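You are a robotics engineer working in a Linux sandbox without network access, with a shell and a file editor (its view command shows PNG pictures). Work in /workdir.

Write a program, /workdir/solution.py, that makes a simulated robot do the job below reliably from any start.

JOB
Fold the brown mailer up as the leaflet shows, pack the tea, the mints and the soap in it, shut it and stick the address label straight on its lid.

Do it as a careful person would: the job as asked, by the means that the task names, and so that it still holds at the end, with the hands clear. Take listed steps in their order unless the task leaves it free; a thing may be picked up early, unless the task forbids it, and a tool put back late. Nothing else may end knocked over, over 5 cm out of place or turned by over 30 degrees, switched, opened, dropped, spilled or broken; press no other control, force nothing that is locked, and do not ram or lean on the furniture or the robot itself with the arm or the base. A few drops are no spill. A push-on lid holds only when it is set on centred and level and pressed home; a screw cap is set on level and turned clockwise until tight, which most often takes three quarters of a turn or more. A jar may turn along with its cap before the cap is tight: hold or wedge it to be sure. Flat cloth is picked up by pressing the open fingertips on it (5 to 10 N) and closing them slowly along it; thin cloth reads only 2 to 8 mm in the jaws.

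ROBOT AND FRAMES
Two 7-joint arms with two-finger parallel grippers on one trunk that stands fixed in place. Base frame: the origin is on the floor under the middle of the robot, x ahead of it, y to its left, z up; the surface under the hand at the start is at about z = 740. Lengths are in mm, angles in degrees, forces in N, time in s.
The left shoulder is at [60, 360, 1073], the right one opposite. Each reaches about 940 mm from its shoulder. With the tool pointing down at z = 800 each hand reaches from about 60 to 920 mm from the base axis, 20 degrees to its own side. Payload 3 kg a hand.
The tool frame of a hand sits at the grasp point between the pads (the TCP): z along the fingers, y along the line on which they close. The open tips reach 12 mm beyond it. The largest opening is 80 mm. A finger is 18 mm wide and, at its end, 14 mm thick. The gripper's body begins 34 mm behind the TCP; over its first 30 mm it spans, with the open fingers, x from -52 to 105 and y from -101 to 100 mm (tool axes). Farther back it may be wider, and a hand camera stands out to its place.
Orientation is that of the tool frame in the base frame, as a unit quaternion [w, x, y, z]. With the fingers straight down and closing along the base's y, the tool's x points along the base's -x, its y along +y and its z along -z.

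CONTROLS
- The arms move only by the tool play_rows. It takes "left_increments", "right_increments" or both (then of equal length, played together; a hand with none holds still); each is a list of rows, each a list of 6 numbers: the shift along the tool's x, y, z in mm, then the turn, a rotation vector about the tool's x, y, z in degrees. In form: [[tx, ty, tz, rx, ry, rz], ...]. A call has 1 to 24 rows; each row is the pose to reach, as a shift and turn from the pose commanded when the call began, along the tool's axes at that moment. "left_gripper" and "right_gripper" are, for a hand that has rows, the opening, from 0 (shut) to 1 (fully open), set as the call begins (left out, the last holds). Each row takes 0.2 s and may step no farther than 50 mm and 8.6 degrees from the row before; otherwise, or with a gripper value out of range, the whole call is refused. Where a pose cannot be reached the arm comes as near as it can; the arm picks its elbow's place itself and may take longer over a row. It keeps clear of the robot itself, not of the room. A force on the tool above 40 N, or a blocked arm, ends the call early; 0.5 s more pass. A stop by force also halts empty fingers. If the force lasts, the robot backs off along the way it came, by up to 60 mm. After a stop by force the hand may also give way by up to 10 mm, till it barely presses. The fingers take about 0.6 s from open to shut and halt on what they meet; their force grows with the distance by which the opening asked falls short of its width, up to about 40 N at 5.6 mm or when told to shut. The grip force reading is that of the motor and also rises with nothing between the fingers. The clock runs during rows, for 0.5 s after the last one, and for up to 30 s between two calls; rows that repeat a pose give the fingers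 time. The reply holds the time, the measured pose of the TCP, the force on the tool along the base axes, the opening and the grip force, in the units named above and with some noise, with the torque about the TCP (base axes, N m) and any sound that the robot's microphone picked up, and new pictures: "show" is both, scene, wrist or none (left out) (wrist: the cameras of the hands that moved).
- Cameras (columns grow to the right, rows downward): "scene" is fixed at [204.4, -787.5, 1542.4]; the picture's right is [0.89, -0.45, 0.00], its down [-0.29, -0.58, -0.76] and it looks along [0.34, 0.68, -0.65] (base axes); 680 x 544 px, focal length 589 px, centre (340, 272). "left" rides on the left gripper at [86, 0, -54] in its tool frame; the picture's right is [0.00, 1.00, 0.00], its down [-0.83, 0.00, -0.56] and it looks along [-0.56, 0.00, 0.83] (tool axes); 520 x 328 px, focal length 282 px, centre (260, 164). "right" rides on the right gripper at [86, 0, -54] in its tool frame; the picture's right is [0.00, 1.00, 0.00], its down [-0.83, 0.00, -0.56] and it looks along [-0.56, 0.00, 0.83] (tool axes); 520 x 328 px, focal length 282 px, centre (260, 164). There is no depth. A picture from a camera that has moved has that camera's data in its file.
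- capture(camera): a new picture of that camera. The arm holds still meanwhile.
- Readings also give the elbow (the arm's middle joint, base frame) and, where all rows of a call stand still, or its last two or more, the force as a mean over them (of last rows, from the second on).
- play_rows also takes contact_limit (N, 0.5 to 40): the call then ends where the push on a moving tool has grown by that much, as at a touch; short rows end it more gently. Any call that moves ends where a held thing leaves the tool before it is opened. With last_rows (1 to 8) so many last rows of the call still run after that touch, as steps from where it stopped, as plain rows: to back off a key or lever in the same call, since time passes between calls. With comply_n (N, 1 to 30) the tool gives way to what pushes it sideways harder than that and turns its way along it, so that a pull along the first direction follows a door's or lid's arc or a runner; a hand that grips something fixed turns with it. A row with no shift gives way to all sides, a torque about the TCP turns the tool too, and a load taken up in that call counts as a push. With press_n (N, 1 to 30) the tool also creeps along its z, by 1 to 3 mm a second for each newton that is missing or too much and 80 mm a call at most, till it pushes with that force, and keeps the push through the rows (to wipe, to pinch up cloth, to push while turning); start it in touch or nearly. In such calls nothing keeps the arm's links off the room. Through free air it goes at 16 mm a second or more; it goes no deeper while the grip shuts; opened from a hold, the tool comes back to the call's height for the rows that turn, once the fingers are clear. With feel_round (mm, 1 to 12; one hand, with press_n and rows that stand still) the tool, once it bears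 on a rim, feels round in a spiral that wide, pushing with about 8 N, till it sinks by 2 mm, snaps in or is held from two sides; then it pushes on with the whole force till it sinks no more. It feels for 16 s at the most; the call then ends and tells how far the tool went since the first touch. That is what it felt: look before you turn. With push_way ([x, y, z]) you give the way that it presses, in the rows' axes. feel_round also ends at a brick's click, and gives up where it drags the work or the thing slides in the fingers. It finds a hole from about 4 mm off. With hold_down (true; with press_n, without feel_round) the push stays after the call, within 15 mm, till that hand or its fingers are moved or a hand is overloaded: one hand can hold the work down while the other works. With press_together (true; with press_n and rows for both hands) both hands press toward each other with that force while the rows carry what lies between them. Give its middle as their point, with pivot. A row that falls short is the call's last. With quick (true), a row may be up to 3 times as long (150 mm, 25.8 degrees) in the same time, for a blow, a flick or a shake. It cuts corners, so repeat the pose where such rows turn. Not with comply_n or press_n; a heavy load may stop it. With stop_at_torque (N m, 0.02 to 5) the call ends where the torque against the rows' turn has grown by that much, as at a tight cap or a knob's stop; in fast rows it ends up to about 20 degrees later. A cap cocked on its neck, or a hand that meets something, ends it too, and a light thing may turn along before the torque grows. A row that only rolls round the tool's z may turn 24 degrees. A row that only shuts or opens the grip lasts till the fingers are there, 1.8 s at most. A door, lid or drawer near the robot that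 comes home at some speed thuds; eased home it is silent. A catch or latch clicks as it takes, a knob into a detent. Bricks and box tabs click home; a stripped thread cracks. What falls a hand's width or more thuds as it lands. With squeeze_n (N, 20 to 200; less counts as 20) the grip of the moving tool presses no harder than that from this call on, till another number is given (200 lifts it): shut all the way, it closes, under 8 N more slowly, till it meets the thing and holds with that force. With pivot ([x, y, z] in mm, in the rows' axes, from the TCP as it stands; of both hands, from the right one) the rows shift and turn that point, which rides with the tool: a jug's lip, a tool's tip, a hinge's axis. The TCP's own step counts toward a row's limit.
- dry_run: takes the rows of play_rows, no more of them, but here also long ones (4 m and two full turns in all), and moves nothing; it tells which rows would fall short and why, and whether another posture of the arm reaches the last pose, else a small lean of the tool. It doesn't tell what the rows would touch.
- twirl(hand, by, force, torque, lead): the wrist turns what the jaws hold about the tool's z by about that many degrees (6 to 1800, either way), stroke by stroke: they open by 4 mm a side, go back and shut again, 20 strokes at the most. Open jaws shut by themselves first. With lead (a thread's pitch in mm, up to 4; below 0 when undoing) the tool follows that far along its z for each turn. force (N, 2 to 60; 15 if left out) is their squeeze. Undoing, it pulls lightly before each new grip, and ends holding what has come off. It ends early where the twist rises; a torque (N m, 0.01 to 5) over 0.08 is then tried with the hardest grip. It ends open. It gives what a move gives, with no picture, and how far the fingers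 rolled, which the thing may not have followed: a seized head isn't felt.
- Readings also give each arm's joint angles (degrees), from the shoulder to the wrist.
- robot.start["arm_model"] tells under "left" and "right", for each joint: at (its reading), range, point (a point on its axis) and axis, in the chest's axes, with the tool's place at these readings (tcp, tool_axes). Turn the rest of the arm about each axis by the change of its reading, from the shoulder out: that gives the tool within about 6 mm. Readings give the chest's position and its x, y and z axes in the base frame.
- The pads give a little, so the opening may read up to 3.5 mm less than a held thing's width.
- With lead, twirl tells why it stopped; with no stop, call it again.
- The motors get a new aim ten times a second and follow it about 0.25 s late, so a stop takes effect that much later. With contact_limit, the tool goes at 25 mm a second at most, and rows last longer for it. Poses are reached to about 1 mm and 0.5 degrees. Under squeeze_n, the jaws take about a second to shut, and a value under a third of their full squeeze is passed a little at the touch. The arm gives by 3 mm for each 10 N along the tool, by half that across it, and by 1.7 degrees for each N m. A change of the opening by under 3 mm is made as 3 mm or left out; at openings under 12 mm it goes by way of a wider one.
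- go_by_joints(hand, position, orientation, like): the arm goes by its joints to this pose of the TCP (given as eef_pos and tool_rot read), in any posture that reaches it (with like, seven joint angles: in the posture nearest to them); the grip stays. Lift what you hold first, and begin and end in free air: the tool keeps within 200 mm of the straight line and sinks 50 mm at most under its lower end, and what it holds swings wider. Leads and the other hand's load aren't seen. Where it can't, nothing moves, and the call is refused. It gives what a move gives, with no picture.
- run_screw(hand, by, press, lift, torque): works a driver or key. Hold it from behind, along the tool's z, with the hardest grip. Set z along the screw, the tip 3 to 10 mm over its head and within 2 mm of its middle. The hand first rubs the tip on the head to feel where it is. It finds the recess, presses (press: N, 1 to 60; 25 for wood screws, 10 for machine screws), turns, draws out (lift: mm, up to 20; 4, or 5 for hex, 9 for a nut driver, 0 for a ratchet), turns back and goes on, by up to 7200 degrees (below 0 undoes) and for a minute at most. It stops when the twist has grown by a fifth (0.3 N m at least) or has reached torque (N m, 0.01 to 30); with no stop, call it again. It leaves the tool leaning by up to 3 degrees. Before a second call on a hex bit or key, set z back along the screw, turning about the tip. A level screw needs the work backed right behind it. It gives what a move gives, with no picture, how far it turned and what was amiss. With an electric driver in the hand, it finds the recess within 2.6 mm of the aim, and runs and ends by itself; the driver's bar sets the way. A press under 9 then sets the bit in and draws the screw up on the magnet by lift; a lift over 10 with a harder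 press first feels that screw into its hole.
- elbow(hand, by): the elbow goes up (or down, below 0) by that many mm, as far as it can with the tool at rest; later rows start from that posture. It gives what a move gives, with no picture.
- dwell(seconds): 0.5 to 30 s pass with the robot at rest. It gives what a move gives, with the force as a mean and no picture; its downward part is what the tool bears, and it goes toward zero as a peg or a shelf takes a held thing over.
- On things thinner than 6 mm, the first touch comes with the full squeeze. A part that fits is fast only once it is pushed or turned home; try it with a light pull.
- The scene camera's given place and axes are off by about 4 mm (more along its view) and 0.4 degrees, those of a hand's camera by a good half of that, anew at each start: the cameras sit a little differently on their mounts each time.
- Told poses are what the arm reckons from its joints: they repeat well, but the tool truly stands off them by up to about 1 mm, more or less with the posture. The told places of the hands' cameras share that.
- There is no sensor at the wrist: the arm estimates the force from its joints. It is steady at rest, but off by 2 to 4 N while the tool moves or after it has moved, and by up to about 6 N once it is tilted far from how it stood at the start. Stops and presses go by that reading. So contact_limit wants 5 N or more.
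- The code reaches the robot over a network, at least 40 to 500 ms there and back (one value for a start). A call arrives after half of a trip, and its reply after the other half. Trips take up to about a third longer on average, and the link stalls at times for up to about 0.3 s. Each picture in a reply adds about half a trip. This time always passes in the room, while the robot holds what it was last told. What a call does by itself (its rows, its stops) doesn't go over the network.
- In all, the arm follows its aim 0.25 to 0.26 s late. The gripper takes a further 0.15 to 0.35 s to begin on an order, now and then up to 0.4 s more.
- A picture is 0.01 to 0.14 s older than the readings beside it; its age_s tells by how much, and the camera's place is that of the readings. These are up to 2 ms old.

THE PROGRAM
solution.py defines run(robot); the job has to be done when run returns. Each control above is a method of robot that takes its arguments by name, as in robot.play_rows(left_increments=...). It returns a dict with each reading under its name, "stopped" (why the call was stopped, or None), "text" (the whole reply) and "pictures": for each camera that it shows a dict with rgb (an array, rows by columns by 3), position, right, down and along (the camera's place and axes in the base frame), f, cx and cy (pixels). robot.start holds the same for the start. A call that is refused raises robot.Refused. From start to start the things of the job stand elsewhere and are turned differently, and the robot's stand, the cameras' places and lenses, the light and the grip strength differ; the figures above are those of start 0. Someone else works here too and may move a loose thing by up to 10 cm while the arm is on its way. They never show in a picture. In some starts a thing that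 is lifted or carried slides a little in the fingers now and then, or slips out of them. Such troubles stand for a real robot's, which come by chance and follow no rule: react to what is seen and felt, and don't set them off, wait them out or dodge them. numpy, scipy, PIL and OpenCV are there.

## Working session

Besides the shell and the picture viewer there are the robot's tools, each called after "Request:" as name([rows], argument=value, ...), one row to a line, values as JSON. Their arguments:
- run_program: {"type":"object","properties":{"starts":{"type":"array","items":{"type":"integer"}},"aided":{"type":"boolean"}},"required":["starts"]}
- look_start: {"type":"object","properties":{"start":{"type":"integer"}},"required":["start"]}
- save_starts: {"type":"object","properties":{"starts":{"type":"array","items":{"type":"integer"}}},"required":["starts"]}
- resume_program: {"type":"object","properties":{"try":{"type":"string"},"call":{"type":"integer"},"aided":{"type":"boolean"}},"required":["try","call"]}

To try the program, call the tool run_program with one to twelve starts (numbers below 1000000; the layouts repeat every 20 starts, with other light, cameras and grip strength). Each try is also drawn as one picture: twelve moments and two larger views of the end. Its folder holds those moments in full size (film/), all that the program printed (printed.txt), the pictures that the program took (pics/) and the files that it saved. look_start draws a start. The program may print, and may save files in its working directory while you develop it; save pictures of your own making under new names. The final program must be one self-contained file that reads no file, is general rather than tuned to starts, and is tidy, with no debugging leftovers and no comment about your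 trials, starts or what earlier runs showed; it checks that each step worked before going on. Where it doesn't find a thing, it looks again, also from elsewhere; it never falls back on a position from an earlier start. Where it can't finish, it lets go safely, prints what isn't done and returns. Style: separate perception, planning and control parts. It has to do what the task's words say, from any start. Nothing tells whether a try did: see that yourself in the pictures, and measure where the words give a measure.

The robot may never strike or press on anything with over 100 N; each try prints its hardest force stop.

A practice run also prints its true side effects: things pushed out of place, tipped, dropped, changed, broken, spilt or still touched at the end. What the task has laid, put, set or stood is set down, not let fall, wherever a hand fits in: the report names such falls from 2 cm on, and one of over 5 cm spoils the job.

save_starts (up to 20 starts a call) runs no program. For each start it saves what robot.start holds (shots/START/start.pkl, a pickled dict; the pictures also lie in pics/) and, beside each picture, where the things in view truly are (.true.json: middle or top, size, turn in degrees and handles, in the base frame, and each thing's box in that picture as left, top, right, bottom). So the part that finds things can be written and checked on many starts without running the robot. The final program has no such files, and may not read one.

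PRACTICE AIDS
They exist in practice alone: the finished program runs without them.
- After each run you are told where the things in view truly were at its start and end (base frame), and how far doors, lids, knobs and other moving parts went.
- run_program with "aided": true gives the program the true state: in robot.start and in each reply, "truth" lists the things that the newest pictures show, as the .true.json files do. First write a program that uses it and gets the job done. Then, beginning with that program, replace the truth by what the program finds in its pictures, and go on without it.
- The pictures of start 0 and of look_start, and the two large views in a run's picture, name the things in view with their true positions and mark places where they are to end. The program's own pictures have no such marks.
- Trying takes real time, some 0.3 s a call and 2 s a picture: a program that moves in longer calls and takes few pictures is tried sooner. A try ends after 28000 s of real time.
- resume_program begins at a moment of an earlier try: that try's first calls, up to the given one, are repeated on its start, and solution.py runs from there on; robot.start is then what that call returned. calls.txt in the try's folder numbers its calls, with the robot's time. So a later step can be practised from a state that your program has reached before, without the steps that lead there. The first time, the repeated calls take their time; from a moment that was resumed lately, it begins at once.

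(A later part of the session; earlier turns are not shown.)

```bash
cd /workdir && cat src/65_acts.py src/70_control.py src/75_bench.py
```

```text
ON_BACK_SPOTS = [(-90, HALF_DEPTH), (90, HALF_DEPTH), (0, 150)]
UPRIGHT_SPOTS = [(x, y) for x in (-100, 100) for y in (-90, 60)]
C_SHAPE = MAILER.like(angles={**dict.fromkeys(EARS, 90), 'back': SQUARE, 'front': SQUARE}, lies_on='back')


def ear_acts(*ears):
    work = from_above(EAR_START, 170) + ear_lift(-3, 0) + EAR_RELEASE + EAR_OVER + [raised(EAR_OVER[-1], 100)]
    return [Act(ear, [Leg(from_above(BASE_HOLD, 170), *ear[1:]), Leg(work, *ear[1:])],
                [(ear[1] * 170, ear[2] * 92), (ear[1] * -52, 0)]) for ear in ears]


def side_leg(side):
    return Leg(from_above(SIDE_START, 90) + SIDE_FOLD + [twisted(twist) for twist in TWISTS] + SIDE_LEAVE, side)


def side_sweep(side):
    return np.array([(side * (SIDE_HINGE + radius * c), HALF_DEPTH + radius * s, CARD)
                     for radius in (50, 95, 140) for c, s in map(cos_sin, range(-10, 91, 10))])


def swing_acts(least=(0, 0)):
    held, free = swing_held(least), swing_free(least)
    return [Act(side, [Leg(from_above(BACK_HOLD, 110), side, leave=BACK_LEAVE),
                       Leg([raised(held[0], 150)] + held + free, side, leave=swing_leave(free[-1]), shared=0.55),
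                       Leg(from_above(ROOF_HOLD, 90), side, turns=EITHER), side_leg(side)],
                ON_BACK_SPOTS, sweep=side_sweep(side)) for side in SIDES]


def side_acts(*sides):
    return [Act(side, [Leg(from_above(RIDGE_HOLD, 90), side, turns=EITHER), side_leg(side)],
                ON_BACK_SPOTS, sweep=side_sweep(side)) for side in sides]


def wing_acts(*sides):
    work = from_above(WING_START, 170) + WING_LIFT + WING_RELEASE + WING_OVER + [raised(WING_OVER[-1], 130)]
    return [Act(side, [Leg(from_above(RIDGE_HOLD, 90), side, turns=EITHER, leave=RIDGE_TILT[-1:]), Leg(work, side)],
                ON_BACK_SPOTS + [(0, 195)]) for side in sides]


def upright_acts():
    way = from_above(backed(WALL_PINCH, 45), 110) + [WALL_PINCH] + UPRIGHTING + [backed(UPRIGHTING[-1], 70)]
    return [Act(side, [Leg(way, side)], [(x, UPRIGHT_SHIFT + y) for x in (-100, 100) for y in (-55, 55)]) for side in SIDES]


def slide_acts(mailer, route, hands):
    moves = np.linalg.inv(mailer.frame) @ np.array([frame_of(place) for place in route])
    sweep = moved(moves, mailer.outline_points(25)).reshape(-1, 3)
    return [Act((list(moves @ hold), opening), [Leg([backed(hold, 110), *moves @ hold, backed(moves[-1] @ hold, 110)], grip=hold)],
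                hands=hands, sweep=sweep) for hold, opening in holds(mailer)]


def plan_slide(mailer, goal, room, hands):
    """A plan that slides the mailer as far toward the goal as one hold allows, or None."""
    route = Floor(mailer, room).route(goal)
    for count in sorted({math.ceil(share * len(route)) for share in (1, 0.8, 0.6, 0.45, 0.3, 0.2)} - {1}, reverse=True):
        plan = best_plan(slide_acts(mailer, route[:count], hands), mailer, mailer.frame, room)
        if plan:
            return plan
    return None


def grasp_acts(name, hands):
    return [Act(name, [Leg(from_above(item_grasp(name), ITEM_HOVER), way, way)], hands=hands) for way in SIDES]


def hands_in_reach(name, room):
    return [hand for hand in HANDS if best_plan(grasp_acts(name, (hand,)), None, room.items[name].frame, room)]


def release_acts(name, hands):
    return [Act(name, [Leg(item_way_in(name))], UPRIGHT_SPOTS, hands)]


def shut_acts():
    work = [raised(TUCK_BEND[0], 60)] + TUCK_BEND + [backed(TUCK_BEND[-1], 45), backed(TUCK_IN[0], 70)] + TUCK_IN + LID_DOWN
    return [Act('lid', [Leg(BACKSTOP_WAY), Leg(work + [raised(LID_DOWN[-1], 70)], turns=EITHER)], UPRIGHT_SPOTS)]


def label_picks(room):
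    """A plan for each hand and each way round in which it can take the label."""
    plans = [best_plan([Act(lean, [Leg(label_pick(lean) + label_peel(lean), turns=(flip,), at_feeder=True)], hands=(hand,))],
                       None, room.feeder.frame, room) for hand in HANDS for flip in EITHER for lean in PICK_LEANS]
    plans = list(filter(None, plans))
    enough = min(max([plan.merit for plan in plans], default=0) - 2, GOOD)
    return list({(plan.posts[0].hand, plan.posts[0].after[0, 0]): plan for plan in plans if plan.merit > enough}.values())


def label_acts(picks):
    return [Act(pick, [Leg(label_laying(), way, way, (pick.posts[0].after,), origin=LABEL_PLACE),
                       Leg(LABEL_PRESS_WAY, way, way, origin=LABEL_PLACE)],
                UPRIGHT_SPOTS, (pick.posts[0].hand,)) for pick in picks for way in SIDES]
# ======================================================================================
# Control
# ======================================================================================

class Setback(Exception):
    """A step did not go as planned."""


class Arms:
    """The two arms. aims holds the poses that they were last told."""

    def __init__(self, robot):
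        self.robot, self.reply = robot, robot.start
        self.aims = {hand: self.pose(hand) for hand in HANDS}
        self.clicks, self.last_moved = 0, HANDS[0]

    def pose(self, hand):
        w, x, y, z = self.reply[hand + '_tool_rot']
        return pose(self.reply[hand + '_eef_pos'], Rotation.from_quat((x, y, z, w)).as_matrix())

    def joints(self, hand):
        return vec(*self.reply[hand + '_joint angles'])

    def opening(self, hand):
        return self.reply[hand + '_grip_width']

    def give(self, hand):
        """How far the hand is pushed off its aim."""
        return self.pose(hand)[:3, 3] - self.aims[hand][:3, 3]

    def play(self, hand, rows, opening, options):
        """One call of rows; tells why it ended early, if it did."""
        shifts = np.linalg.inv(self.aims[hand]) @ np.array(rows)
        arguments = {hand + '_increments': [[*map(float, shift[:3, 3]), *map(float, turn_of(shift[:3, :3]))] for shift in shifts]}
        if opening is not None:
            arguments[hand + '_gripper'] = min(float(opening) / 80, 1)
        if 'press_n' in options:
            arguments['push_way'] = [float(-value) for value in self.aims[hand][2, :3]]
        self.reply, self.last_moved = self.robot.play_rows(**arguments, **options), hand
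        lines = self.reply['text'].splitlines()
        self.clicks += sum(line.count('click') for line in lines if line.startswith('heard'))
        trouble = self.reply['stopped'] or next((line for line in lines if 'out of reach' in line), None)
        self.aims[hand] = self.pose(hand) if trouble else rows[-1]
        if self.reply['stopped'] and OTHER[hand] in self.reply['stopped']:
            self.aims[OTHER[hand]] = self.pose(OTHER[hand])
        return trouble

    def follow(self, hand, poses, opening=None, step=45, turn=8, carrying=False, **options):
        """Takes the hand through the poses, in rows of at most this step and turn."""
        rows = spaced(self.aims[hand], poses, step, turn)
        for _ in range(len(rows) // 24 + 4):
            batch = rows[:24]
            trouble = self.play(hand, batch, opening, options)
            if trouble and (carrying or 'held thing' not in trouble):
                raise Setback(trouble)
            if trouble:
                reached = np.argmin([np.linalg.norm((row - self.aims[hand]) * (150, 150, 150, 1)) for row in batch])
                rows = spaced(self.aims[hand], rows[reached:], step, turn)
            else:
                rows = rows[24:]
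            if not rows:
                return
        raise Setback('the hand keeps stopping')

    def withdraw(self, hand, letting_go):
        """Backs out along the fingers and rises."""
        if self.pose(hand)[2, 3] < TABLE + 230:
            if letting_go:
                self.follow(hand, [self.aims[hand]] * 3, self.opening(hand) + 12, squeeze_n=200)
            out = backed(self.aims[hand], 60)
            for goal in (out, raised(out, max(TABLE + 230 - out[2, 3], 0))):
                with contextlib.suppress(Setback):
                    self.follow(hand, [goal], step=20)

    def swing_to(self, hand, goal, splits=3):
        """Goes by the joints to a posture, in strokes short enough to keep to the straight way between them."""
        start = self.joints(hand)
        strokes = math.ceil((abs(goal - start) / (70, 70, 70, 70, 110, 110, 220)).max())
        for joints in np.linspace(start, goal, strokes + 1)[1:]:
            target = tool_pose(hand, joints)
            x, y, z, w = map(float, Rotation.from_matrix(target[:3, :3]).as_quat())
            try:
                self.reply = self.robot.go_by_joints(hand=hand, position=target[:3, 3].tolist(), orientation=[w, x, y, z],
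                                                     like=joints.tolist())
            except self.robot.Refused as refusal:
                if not splits:
                    raise Setback(str(refusal)) from None
                self.swing_to(hand, (self.joints(hand) + joints) / 2, splits - 1)
                self.swing_to(hand, joints, splits - 1)
            self.aims[hand] = self.pose(hand)
            if self.reply['stopped']:
                raise Setback(self.reply['stopped'])
# What a hand carries, how far that reaches from it, and the way along which it was taken up.
Load = namedtuple('Load', 'what hand reach way')


class Hand:
    """A hand at a planned leg. It is given poses as the leg was, and takes them where the thing now is."""

    def __init__(self, bench, post, frame=None):
        self.bench, self.arms, self.post, self.name, self.frame = bench, bench.arms, post, post.hand, frame

    @property
    def before(self):
        return (self.bench.mailer.frame if self.frame is None else self.frame) @ self.post.before

    @property
    def aim(self):
        return np.linalg.inv(self.before) @ self.arms.aims[self.name] @ np.linalg.inv(self.post.after)

    @property
    def give(self):
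        return self.arms.give(self.name) @ self.before[:3, :3]

    @property
    def opening(self):
        return self.arms.opening(self.name)

    def arrive(self):
        self.bench.travel(self.name, self.post.joints)

    def follow(self, poses, opening=None, **options):
        self.arms.follow(self.name, list(self.before @ np.array(poses) @ self.post.after), opening, **options)

    def grip(self, opening, **options):
        self.follow([self.aim] * 4, opening, **options)

    def touch(self, contact, opening=80, looking=True):
        """Comes down on a spot of the mailer, after a last look at whether it is still there."""
        self.arrive()
        self.follow([raised(contact, 25)], opening, step=30)
        if looking:
            self.bench.confirm(OTHER[self.name])
        self.follow([raised(contact, 6)], step=10)
        self.follow([raised(contact, -1)], step=1.5)

    def pinch(self, grasp, opening, **options):
        """Goes over an edge of the mailer along the fingers, after a last look at whether it is still there, and grips it."""
        self.arrive()
        self.follow([backed(grasp, 45)], opening, step=30)
        self.bench.confirm(OTHER[self.name])
        self.follow([grasp], step=15)
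        self.grip(0, **options)

    def press(self, force, poses=None, hold=True):
        """Presses down with this force, on the spot or along the poses; with hold, till the hand is moved."""
        self.follow(poses or [self.aim] * 6, step=6, turn=2, press_n=force, hold_down=hold)

    def rise(self, height):
        with contextlib.suppress(Setback):
            self.follow([raised(self.aim, height)])


class Bench:
    """What is known of the table, and the means to look at it, get about over it and arrange it."""

    # Where the right hand looks round from; the left one mirrors it.
    LOOKOUTS = [pose((480, -200, 1030), facing(-110)), pose((340, -280, 1150), facing(170)), pose((640, -230, 1100), facing(-10))]

    def __init__(self, robot):
        self.arms, self.eyes = Arms(robot), Eyes(robot)
        self.room = Room(CELLS[..., 0] >= 0, CELLS[..., 0] < 0)
        self.mailer = MAILER
        self.shapes, self.unsure = [], []
        self.load = None
        self.label_taken = self.label_stuck = False

    def free_hands(self):
        return [hand for hand in HANDS if not (self.load and self.load.hand.name == hand)]

    # ---- Getting about.

    def travel(self, hand, joints):
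        hanging = 0 if hand in self.free_hands() else self.load.reach
        points = np.zeros((0, 3)) if self.mailer.place is None else moved(self.mailer.frame, self.mailer.outline_points(30))
        for stops in ([joints], [PARKED, joints]):
            ways = [way_between(hand, start, goal, self.arms.joints(OTHER[hand]), self.room, points, hanging)
                    for start, goal in itertools.pairwise([self.arms.joints(hand), *stops])]
            if all(ways):
                for posture in itertools.chain(*ways):
                    self.arms.swing_to(hand, posture)
                return
        raise Setback(f'no clear way for the {hand} arm')

    def park(self, hand=None):
        """Takes one arm, or both, to where it is out of the way and its camera sees the table."""
        if hand is None:
            first = self.arms.last_moved
            with contextlib.suppress(Setback):
                self.park(first)
            self.park(OTHER[first])
            self.park(first)
        elif abs(self.arms.joints(hand) - PARKED).max() > 8:
            self.travel(hand, PARKED)

    def stand_back(self):
        hands = self.arms.last_moved, OTHER[self.arms.last_moved]
        self.check_load()
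        for hand in hands:
            with contextlib.suppress(Setback):
                self.arms.withdraw(hand, hand in self.free_hands())
        with contextlib.suppress(Setback):
            self.park()

    # ---- Looking.

    def views(self, *hands):
        return [self.eyes.view(hand).confine(self.room) for hand in hands or HANDS]

    def views_all_round(self):
        views = []
        self.park()
        for hand in HANDS:
            for lookout in self.LOOKOUTS:
                postures = postures_at(lookout[None], 10)[1]
                self.travel(hand, postures[abs(postures - PARKED)[:, :6].max(1).argmin()])
                views += self.views(hand)
            self.park(hand)
            views += self.views(hand)
        return views

    def survey(self):
        """Reads the room, finds the things and corrects the cameras' mounts by the flat mailer's edges."""
        views = self.views_all_round()
        self.room = read_room(views)
        views = [view.confine(self.room) for view in views]
        fit = search(MAILER, views, 'card', self.room)
        fit = fit and fit_edges(fit.thing, views, 'card', calibrate=True)
        if not trusted(fit):
            raise Setback('the mailer is not to be seen')
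        self.mailer = fit.thing
        self.room.items = {name: refound(new_item(name), views, name, self.room) for name in ITEM_SIZES}
        self.room.feeder = refound(new_feeder(), views, 'white', self.room)
        if not all([self.room.feeder, *self.room.items.values()]):
            self.room.items, self.mailer = {}, MAILER
            raise Setback('not all of the things are to be seen')

    def expect(self, *hinges, shapes=()):
        """Names the hinges that the next look has to measure, and other shapes that the mailer may have by then."""
        self.unsure, self.shapes = list(hinges), list(shapes)

    def look(self):
        self.park()
        for look in (self.views, self.views_all_round):
            views = look()
            mailer = read_mailer([self.mailer, *self.shapes], views, self.room, self.unsure)
            if mailer:
                break
        else:
            raise Setback('the mailer is not to be made out')
        square = [flap for flap in FLAPS if mailer.stands(flap)] + ['lid', 'tuck'] * mailer.shut
        self.mailer = mailer.like(angles=dict.fromkeys(square, 90))
        self.expect()
        self.follow_things(views)
        return views

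    def follow_things(self, views):
        room = self.room
        for name, item in list(room.items.items()):
            if self.load and self.load.what == name:
                continue
            room.items[name] = refound(item, views, name, room) or item
            if self.mailer.boxed and lies_inside(name, self.mailer, views):
                del room.items[name]
        if not self.label_taken:
            room.feeder = refound(room.feeder, views, 'white', room) or room.feeder

    def confirm(self, hand):
        """Makes sure that the mailer is still where it was seen: with this hand's camera, if need be with both."""
        views = []
        for camera in (hand, OTHER[hand]):
            views += self.views(camera)
            fit = fit_edges(self.mailer, views, 'card')
            if trusted(fit) and distance_between(fit.thing.place, self.mailer.place) < 8:
                return
        if trusted(fit) or (fit.edges > 30 and fit.share < 0.6):
            raise Setback('the mailer has moved')

    # ---- Arranging.

    def prepare(self, *stages, needed=1, merit=GOOD):
        """Makes so many of the stages (acts, shape) possible as are needed, if need be by sliding the mailer to a
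        place that also suits the later ones. Gives what the first act works on, and its hands.
        """
        goal = None
        for _ in range(8):
            plan, *later = [best_plan(*stage, self.mailer.frame, self.room) for stage in stages[:needed]]
            if goal is None and not all(each and each.merit > merit for each in (plan, *later)):
                goal = Floor(self.mailer, self.room).best_for(stages, needed, self.room)
            slide = None
            if goal is not None and distance_between(goal, self.mailer.place) > (20 if plan else 4):
                slide = plan_slide(self.mailer, goal, self.room, self.free_hands())
            if not (slide or plan):
                break
            if not self.load and self.make_room(slide or plan):
                continue
            if not slide:
                return plan.act.subject, *[Hand(self, post) for post in plan.posts]
            self.slide(slide)
        raise Setback('no place found at which the arms can do the next step')

    def slide(self, plan):
        (path, opening), hand = plan.act.subject, Hand(self, plan.posts[0], self.mailer.frame)
        if opening is None:
            hand.touch(path[0])
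            hand.press(10, path, hold=False)
        else:
            hand.pinch(path[0], opening, squeeze_n=20)
            hand.follow(path, step=12, turn=3, carrying=True)
            hand.grip(opening, squeeze_n=200)
        self.mailer = self.mailer.like(place_of(self.mailer.frame @ path[-1] @ np.linalg.inv(path[0])))
        hand.follow([backed(path[-1], 110)], step=25)
        self.look()

    def make_room(self, plan):
        """Moves an item that is in the way of the plan, if there is one."""
        points, radii = points_passed(plan, self.mailer.frame)
        name = next((name for name, gap in self.room.items_near(points, radii).items() if gap < 12), None)
        if name is None:
            return False
        frames = dict(enumerate(map(frame_of, free_places(name, points[points[:, 2] < TABLE + 60], self.mailer, self.room))))
        plans = best_plans(grasp_acts(name, hands_in_reach(name, self.room)), None, frames, self.room)
        if not plans:
            raise Setback(f'no free place for the {name}')
        spot = min(plans, key=lambda key: (plans[key].merit < GOOD, key))
        hand = Hand(self, plans[spot].posts[0], frames[spot])
        self.pick(name, (hand.name,))
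        self.load = self.load._replace(hand=hand)
        self.room.items[name] = new_item(name).like(place_of(hand.frame))
        self.put_back()
        self.look()
        return True

    # ---- Carrying.

    def pick(self, name, hands):
        """Takes an item off the table with one of the hands."""
        grasp, width = item_grasp(name), ITEM_SIZES[name][1]
        for _ in range(4):
            item = self.room.items[name]
            plan = best_plan(grasp_acts(name, hands), None, item.frame, self.room)
            if not plan:
                raise Setback(f'the {name} is out of reach')
            hand = Hand(self, plan.posts[0], item.frame)
            self.park(OTHER[hand.name])
            hand.arrive()
            hand.follow([raised(grasp, 40)], width + 22, step=25)
            seen = refound(item, self.views(hand.name), name, self.room)
            if seen and distance_between(seen.place, item.place) < 8:
                break
            hand.rise(ITEM_HOVER)
            self.room.items[name] = (refound(item, self.views(), name, self.room)
                                     or refound(item, self.views_all_round(), name, self.room) or item)
        else:
            raise Setback(f'the {name} is not to be found')
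        hand.frame = seen.frame
        hand.follow([raised(grasp, 25), grasp], step=5, contact_limit=8)
        hand.grip(0, squeeze_n=20)
        if abs(hand.opening - width) > 5:
            raise Setback(f'the {name} is not in the jaws')
        self.load = Load(name, hand, 45, [grasp, raised(grasp, 10), raised(grasp, ITEM_HOVER)])
        hand.follow(self.load.way[2:], step=25, carrying=True)

    def check_load(self):
        """Tells whether a load is held, and forgets one that has slipped out."""
        if self.load and self.load.what in ITEM_SIZES and self.load.hand.opening < ITEM_SIZES[self.load.what][1] - 8:
            self.load = None
        return bool(self.load)

    def put(self, hand, way):
        """Sets the load down at the end of the way, or where it touches just before, and goes back along the way."""
        hand.follow(way[:-1], step=25, carrying=True)
        if not self.check_load():
            raise Setback('it has slipped out of the jaws')
        with contextlib.suppress(Setback):
            hand.follow(way[-1:], step=2, contact_limit=6)
        self.load = None
        hand.grip(hand.opening + 9, squeeze_n=200)
        hand.follow(way[-2::-1], step=20)

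    def put_back(self):
        self.load.hand.arrive()
        self.put(self.load.hand, self.load.way[::-1])
```

```bash
cd /workdir && cat src/80_job.py; cat dv; ls dev
```

```text
# ======================================================================================
# The job
# ======================================================================================

TRIES = 5


def wall_angles(mailer):
    return max(mailer.angle('back'), 0), max(mailer.angle('front'), 0)


def fold_ear(bench):
    """Bends one ear up for good."""
    mailer = bench.mailer
    flat = [ear for ear in EARS if not mailer.stands(ear)]
    ear, holder, worker = bench.prepare((ear_acts(*flat), mailer), *[(ear_acts(ear), mailer) for ear in flat],
                                        (swing_acts(), C_SHAPE), merit=GOOD if len(flat) < len(EARS) else BEARABLE)
    bench.expect(ear)
    holder.touch(BASE_HOLD)
    holder.press(25)
    worker.arrive()
    for _ in range(5):
        if bench.mailer.angle(ear) > 14:
            worker.follow(from_above(EAR_RELEASE[-1], 40), 80)
            break
        worker.follow([raised(EAR_START, 20), raised(EAR_START, 4)], 80, step=30)
        worker.follow([raised(EAR_START, -2)], step=1.5)
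        lift = worker.give[2] - 2.3
        worker.follow([at_ear(0, 6, lift=lift), at_ear(0, -2, lift=lift)], step=1.5)
        beyond = np.clip(worker.give[0] - 5.5, -8, 2)
        worker.follow([at_ear(0, beyond, lift=lift)], step=1.5)
        worker.follow(ear_lift(beyond, lift + 0.5))
        worker.follow(EAR_RELEASE)
        if best_angle(bench.mailer, bench.views(worker.name), ear) > 14:
            break
    else:
        raise Setback('the ear keeps slipping off the pad')
    worker.follow(EAR_OVER + [raised(EAR_OVER[-1], 100)])
    holder.rise(170)
    bench.mailer = bench.mailer.like(angles={ear: 90})
    bench.look()


def raise_walls(bench):
    """Swings the back and front wall up, so that the mailer lies on its back, and locks the first side."""
    least = wall_angles(bench.mailer)
    held, free = swing_held(least), swing_free(least)
    side, holder, swinger, roofer, worker = bench.prepare(
        (swing_acts(least), C_SHAPE), *[(side_acts(side), C_SHAPE) for side in SIDES])
    holder.touch(BACK_HOLD, 56)
    holder.press(22)
    bench.mailer = bench.mailer.like(lies_on='back')
    bench.expect('back', 'front')
    swinger.arrive()
    swinger.follow(from_above(held[0], 40), 50, step=20)
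    swinger.grip(0)
    if swinger.opening > 6:
        raise Setback('the ear is not in the jaws')
    swinger.follow(held)
    bench.mailer = bench.mailer.like(angles={'back': 80, 'front': 16})
    holder.follow(BACK_LEAVE, step=15)
    bench.park(holder.name)
    swinger.follow(free)
    bench.mailer = bench.mailer.like(angles={'back': 85, 'front': 83})
    square_walls(bench, swinger, side)
    roofer.touch(ROOF_HOLD, 36, looking=False)
    swinger.grip(24)
    roofer.press(24)
    swinger.follow(swing_leave(swinger.aim), step=30)
    bench.mailer = bench.mailer.like(angles=dict.fromkeys(('back', 'front'), SQUARE))
    lock_side(bench, side, roofer, worker)


def square_walls(bench, swinger, side):
    """Measures the walls that hang on the pinched ear, and brings them square."""
    fit = fit_edges(bench.mailer, bench.views(), 'card', ['back', 'front'])
    back, front = wall_angles(fit.thing)
    if not trusted(fit) or min(back, front) < 70:
        raise Setback('the walls have not come up')
    bench.mailer = fit.thing
    swinger.follow([pose(ear_pinch(SQUARE, SQUARE, 0)[:3, 3] - ear_pinch(back, front, 0)[:3, 3]) @ swinger.aim], step=2)


def lock_side(bench, side, holder, worker):
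    """Folds a side wall round the ears, rolls its lining in and squeezes it till its tabs click."""
    hinges = list(side_locked(side))
    bench.expect(*bench.unsure, *hinges)
    worker.arrive()
    worker.follow(from_above(SIDE_START, 30), SIDE_OPENING)
    worker.follow(SIDE_FOLD, step=20)
    for opening, hand_pose in SIDE_SQUEEZE:
        worker.follow([hand_pose], step=3, turn=3)
        worker.grip(opening)
    if any(click_tabs(bench, worker) for _ in range(4)):
        bench.mailer = bench.mailer.like(angles={**side_locked(side), 'back': 90, 'front': 90})
        bench.expect()
    worker.follow(SIDE_LEAVE[:1], 24, step=4, turn=4)
    worker.follow(SIDE_LEAVE[1:], step=20)
    holder.rise(90)
    bench.look()


def click_tabs(bench, worker):
    """Twisted one way, the jaws lift the lining's tabs over the base till it lies flat; the other way, they push them home."""
    clicks = bench.arms.clicks
    worker.follow([over_side(18, 6)], 19, step=3, turn=3)
    worker.grip(0)
    for twist in range(3, TWISTS[0] - 1, -3):
        worker.follow([twisted(twist)] * 2, step=3, turn=2)
        if worker.opening < flat_width(twist) + 1:
            break
    for twist in range(twist + 4, TWISTS[1] + 1, 3):
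        worker.follow([twisted(twist)], step=3, turn=2)
        if bench.arms.clicks > clicks:
            return True
    return False


def lock_second_side(bench):
    mailer = bench.mailer
    loose = [side for side in SIDES if not mailer.locked(side)]
    side, holder, worker = bench.prepare((side_acts(*loose), mailer), *[(wing_acts(side), mailer) for side in SIDES])
    holder.touch(RIDGE_HOLD)
    holder.press(22)
    lock_side(bench, side, holder, worker)


def fold_wing(bench):
    """Tips the box so that a finger gets under a wing of the lid, and bends the wing up for good."""
    mailer = bench.mailer
    flat = [side for side in SIDES if not mailer.stands(('wing', side))]
    side, holder, worker = bench.prepare((wing_acts(*flat), mailer), *[(wing_acts(side), mailer) for side in flat],
                                         (upright_acts(), mailer))
    bench.expect(('wing', side))
    holder.touch(RIDGE_HOLD)
    holder.press(22)
    worker.arrive()
    if bench.mailer.angle(('wing', side)) < 14:
        holder.press(20, RIDGE_TILT)
        worker.follow(from_above(WING_START, 20), 80)
        worker.follow(WING_LIFT, step=8)
        worker.follow(WING_RELEASE, step=20)
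        holder.press(24, RIDGE_TILT[::-1])
    worker.follow([raised(WING_START, 20), WING_START], 80)
    worker.follow(WING_OVER, step=12)
    worker.rise(130)
    holder.rise(90)
    bench.mailer = bench.mailer.like(angles={('wing', side): 90})
    bench.look()


def set_upright(bench):
    mailer = bench.mailer
    _, hand = bench.prepare((upright_acts(), mailer))
    hand.frame = bench.mailer.frame
    hand.pinch(WALL_PINCH, 36)
    if not 4 < hand.opening < 15:
        raise Setback('the side wall is not in the jaws')
    bench.expect(shapes=[bench.mailer])
    bench.mailer = bench.mailer.like(place_of(hand.frame @ pose((0, UPRIGHT_SHIFT, 0))), lies_on='base')
    hand.follow(UPRIGHTING, step=30, carrying=True)
    hand.follow([raised(UPRIGHTING[-1], -8)], step=2)
    hand.grip(36)
    hand.follow([backed(hand.aim, 70)], step=30)
    bench.look()


def closing_stages(bench):
    shut = bench.mailer.like(angles={'lid': 90, 'tuck': 90})
    picks = [bench.load.what] if bench.label_taken else label_picks(bench.room)
    return (shut_acts(), bench.mailer), (label_acts(picks), shut)


def pack_item(bench):
    """Lays one item in the box. Sliding would shift them, so the empty box is first put where it can also be shut."""
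    room = bench.room
    if not bench.load:
        packing = [(release_acts(name, hands_in_reach(name, room)), bench.mailer) for name in room.items]
        if len(packing) == len(ITEM_SIZES):
            shutting, labelling = closing_stages(bench)
            bench.prepare(shutting, *packing, labelling, needed=2 + len(packing))
        name, hand = bench.prepare(*packing, merit=BEARABLE)
        bench.pick(name, (hand.name,))
    name, hand = bench.prepare((release_acts(bench.load.what, (bench.load.hand.name,)), bench.mailer), merit=BEARABLE)
    way = item_way_in(name)
    hand.arrive()
    hand.follow(way[1:2], step=25, carrying=True)
    bench.confirm(OTHER[hand.name])
    bench.put(hand, way[1:])
    hand.follow(way[:1], step=30)
    if lies_inside(name, bench.mailer, bench.views(hand.name)):
        del room.items[name]
    bench.look()


def shut_lid(bench):
    """Bends the tuck and the lid forward, leads the tuck in behind the front wall and presses the lid home."""
    _, backstop, worker = bench.prepare(*closing_stages(bench), merit=BEARABLE)
    backstop.arrive()
    backstop.follow(BACKSTOP_WAY[:2], 80, step=30)
    bench.confirm(worker.name)
    bench.expect('lid', 'tuck')
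    backstop.follow([BACKSTOP], step=4)
    worker.arrive()
    if bench.mailer.angle('tuck') < 25:
        worker.follow(from_above(TUCK_BEND[0], 40), 40, step=15)
        worker.grip(0)
        worker.follow(TUCK_BEND)
        worker.grip(40)
        worker.follow([backed(TUCK_BEND[-1], 45)])
    worker.follow([backed(TUCK_IN[0], 70), backed(TUCK_IN[0], 25)], STRADDLE)
    worker.follow(TUCK_IN + LID_DOWN, step=5, turn=3)
    worker.follow([raised(LID_DOWN[-1], 70)], step=10)
    bench.mailer = bench.mailer.like(angles={'lid': 90, 'tuck': 90})
    backstop.follow(BACKSTOP_WAY[1::-1], step=30)
    bench.look()


def take_label(bench):
    """Peels the label off its feeder by its free end."""
    pick, *_ = bench.prepare(closing_stages(bench)[1], merit=BEARABLE + 2)
    room, lean = bench.room, pick.act.subject
    hand = Hand(bench, pick.posts[0], room.feeder.frame)
    hand.arrive()
    hand.follow(label_pick(lean)[1:2], 30, step=25)
    seen = refound(room.feeder, bench.views(), 'white', room)
    if seen and distance_between(seen.place, room.feeder.place) > 8:
        raise Setback('the label has moved')
    hand.frame = (seen or room.feeder).frame
    hand.follow(label_pick(lean)[2:], step=8)
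    hand.grip(0)
    hand.follow(label_peel(lean), step=6)
    bench.load, bench.label_taken = Load(pick, hand, 70, label_pick(lean)[3:] + label_peel(lean)), True
    bench.park()
    if label_shows(room.feeder, bench.views()):
        bench.load, bench.label_taken = None, False
        raise Setback('the label has stayed on its feeder')


def stick_label(bench):
    """Lays the label on the lid and presses it on from end to end."""
    if not bench.load:
        raise Setback('the label is lost')
    _, layer, presser = bench.prepare(closing_stages(bench)[1], merit=BEARABLE)
    laying = label_laying()
    layer.arrive()
    layer.follow([raised(laying[1], 15)], step=25)
    bench.confirm(presser.name)
    layer.follow(laying[1:], step=4)
    presser.touch(label_press(20), 25, looking=False)
    presser.press(10)
    bench.load = None
    layer.grip(12)
    layer.follow([pose((0, -25, 0)) @ laying[-1]], step=3)
    layer.follow([pose((0, -60, 150)) @ laying[-1]])
    bench.park(layer.name)
    for y in (0, -18, -36, 36):
        presser.rise(12)
        presser.follow([raised(label_press(y), 8), label_press(y)], step=10)
        presser.press(10, hold=False)
    presser.rise(140)
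    views = bench.look()
    bench.label_stuck = label_shows(new_label(LID_TOP).like(place_of(bench.mailer.frame @ LABEL_PLACE)), views)


def steps_left(bench):
    """What is not yet done, in order, as (words, step)."""
    mailer, items = bench.mailer, bench.room.items
    ears = sum(not mailer.stands(ear) for ear in EARS)
    sides = sum(not mailer.locked(side) for side in SIDES)
    wings = sum(not mailer.stands(('wing', side)) for side in SIDES)
    steps = [('find the things', Bench.survey, mailer.place is None),
             (f'fold {ears} of the ears', fold_ear, ears),
             ('raise the walls', raise_walls, sides == 2),
             ('lock the second side wall', lock_second_side, sides),
             (f'fold {wings} of the wings', fold_wing, wings),
             ('set the box upright', set_upright, not mailer.boxed),
             ('pack the ' + ', '.join(items or ITEM_SIZES), pack_item, items or mailer.place is None),
             ('shut the lid', shut_lid, not mailer.shut),
             ('take the label', take_label, not bench.label_taken),
             ('stick the label on', stick_label, not bench.label_stuck)]
    return [(words, step) for words, step, due in steps if due]


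def do_job(bench):
    tries = Counter()
    while steps_left(bench):
        words, step = steps_left(bench)[0]
        tries[words] += 1
        if tries[words] > TRIES:
            break
        try:
            step(bench)
        except Setback as setback:
            print(f'{words}: {setback}')
            bench.stand_back()
            with contextlib.suppress(Setback):
                if bench.mailer.place is not None:
                    bench.look()
    with contextlib.suppress(Setback):
        if bench.check_load():
            bench.put_back()
    bench.stand_back()
    for words, _ in steps_left(bench):
        print('not done:', words)


def run(robot):
    do_job(Bench(robot))
#!/usr/bin/env python
# dv [RUN CALL] [stop=STEP] [x=FILE]: builds solution.py with the dev tail
import sys,glob,pickle,zlib,base64,os
os.chdir('/workdir'); a=[x for x in sys.argv[1:] if '=' not in x]; o=dict(x.split('=') for x in sys.argv[1:] if '=' in x)
tail=open('dev/tail.py').read()
if a:
    f=open(glob.glob(f'runs/{a[0]}*')[0]+'/states.pkl','rb')
    while (d:=pickle.load(f))['n']!=int(a[1]): pass
    tail=tail.replace('STATE=None','STATE=%r'%base64.b64encode(zlib.compress(pickle.dumps(d))).decode())
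if 'stop' in o: tail=tail.replace('STOP=None','STOP=%r'%o['stop'])
open('solution.py','w').write('\n\n'.join([open(f).read() for f in sorted(glob.glob('src/*.py'))]+[tail]+([open(o['x']).read()] if 'x' in o else [])))
fake.py
fake2.py
fakex.py
geo.py
kin.py
opt.py
tail.py
```

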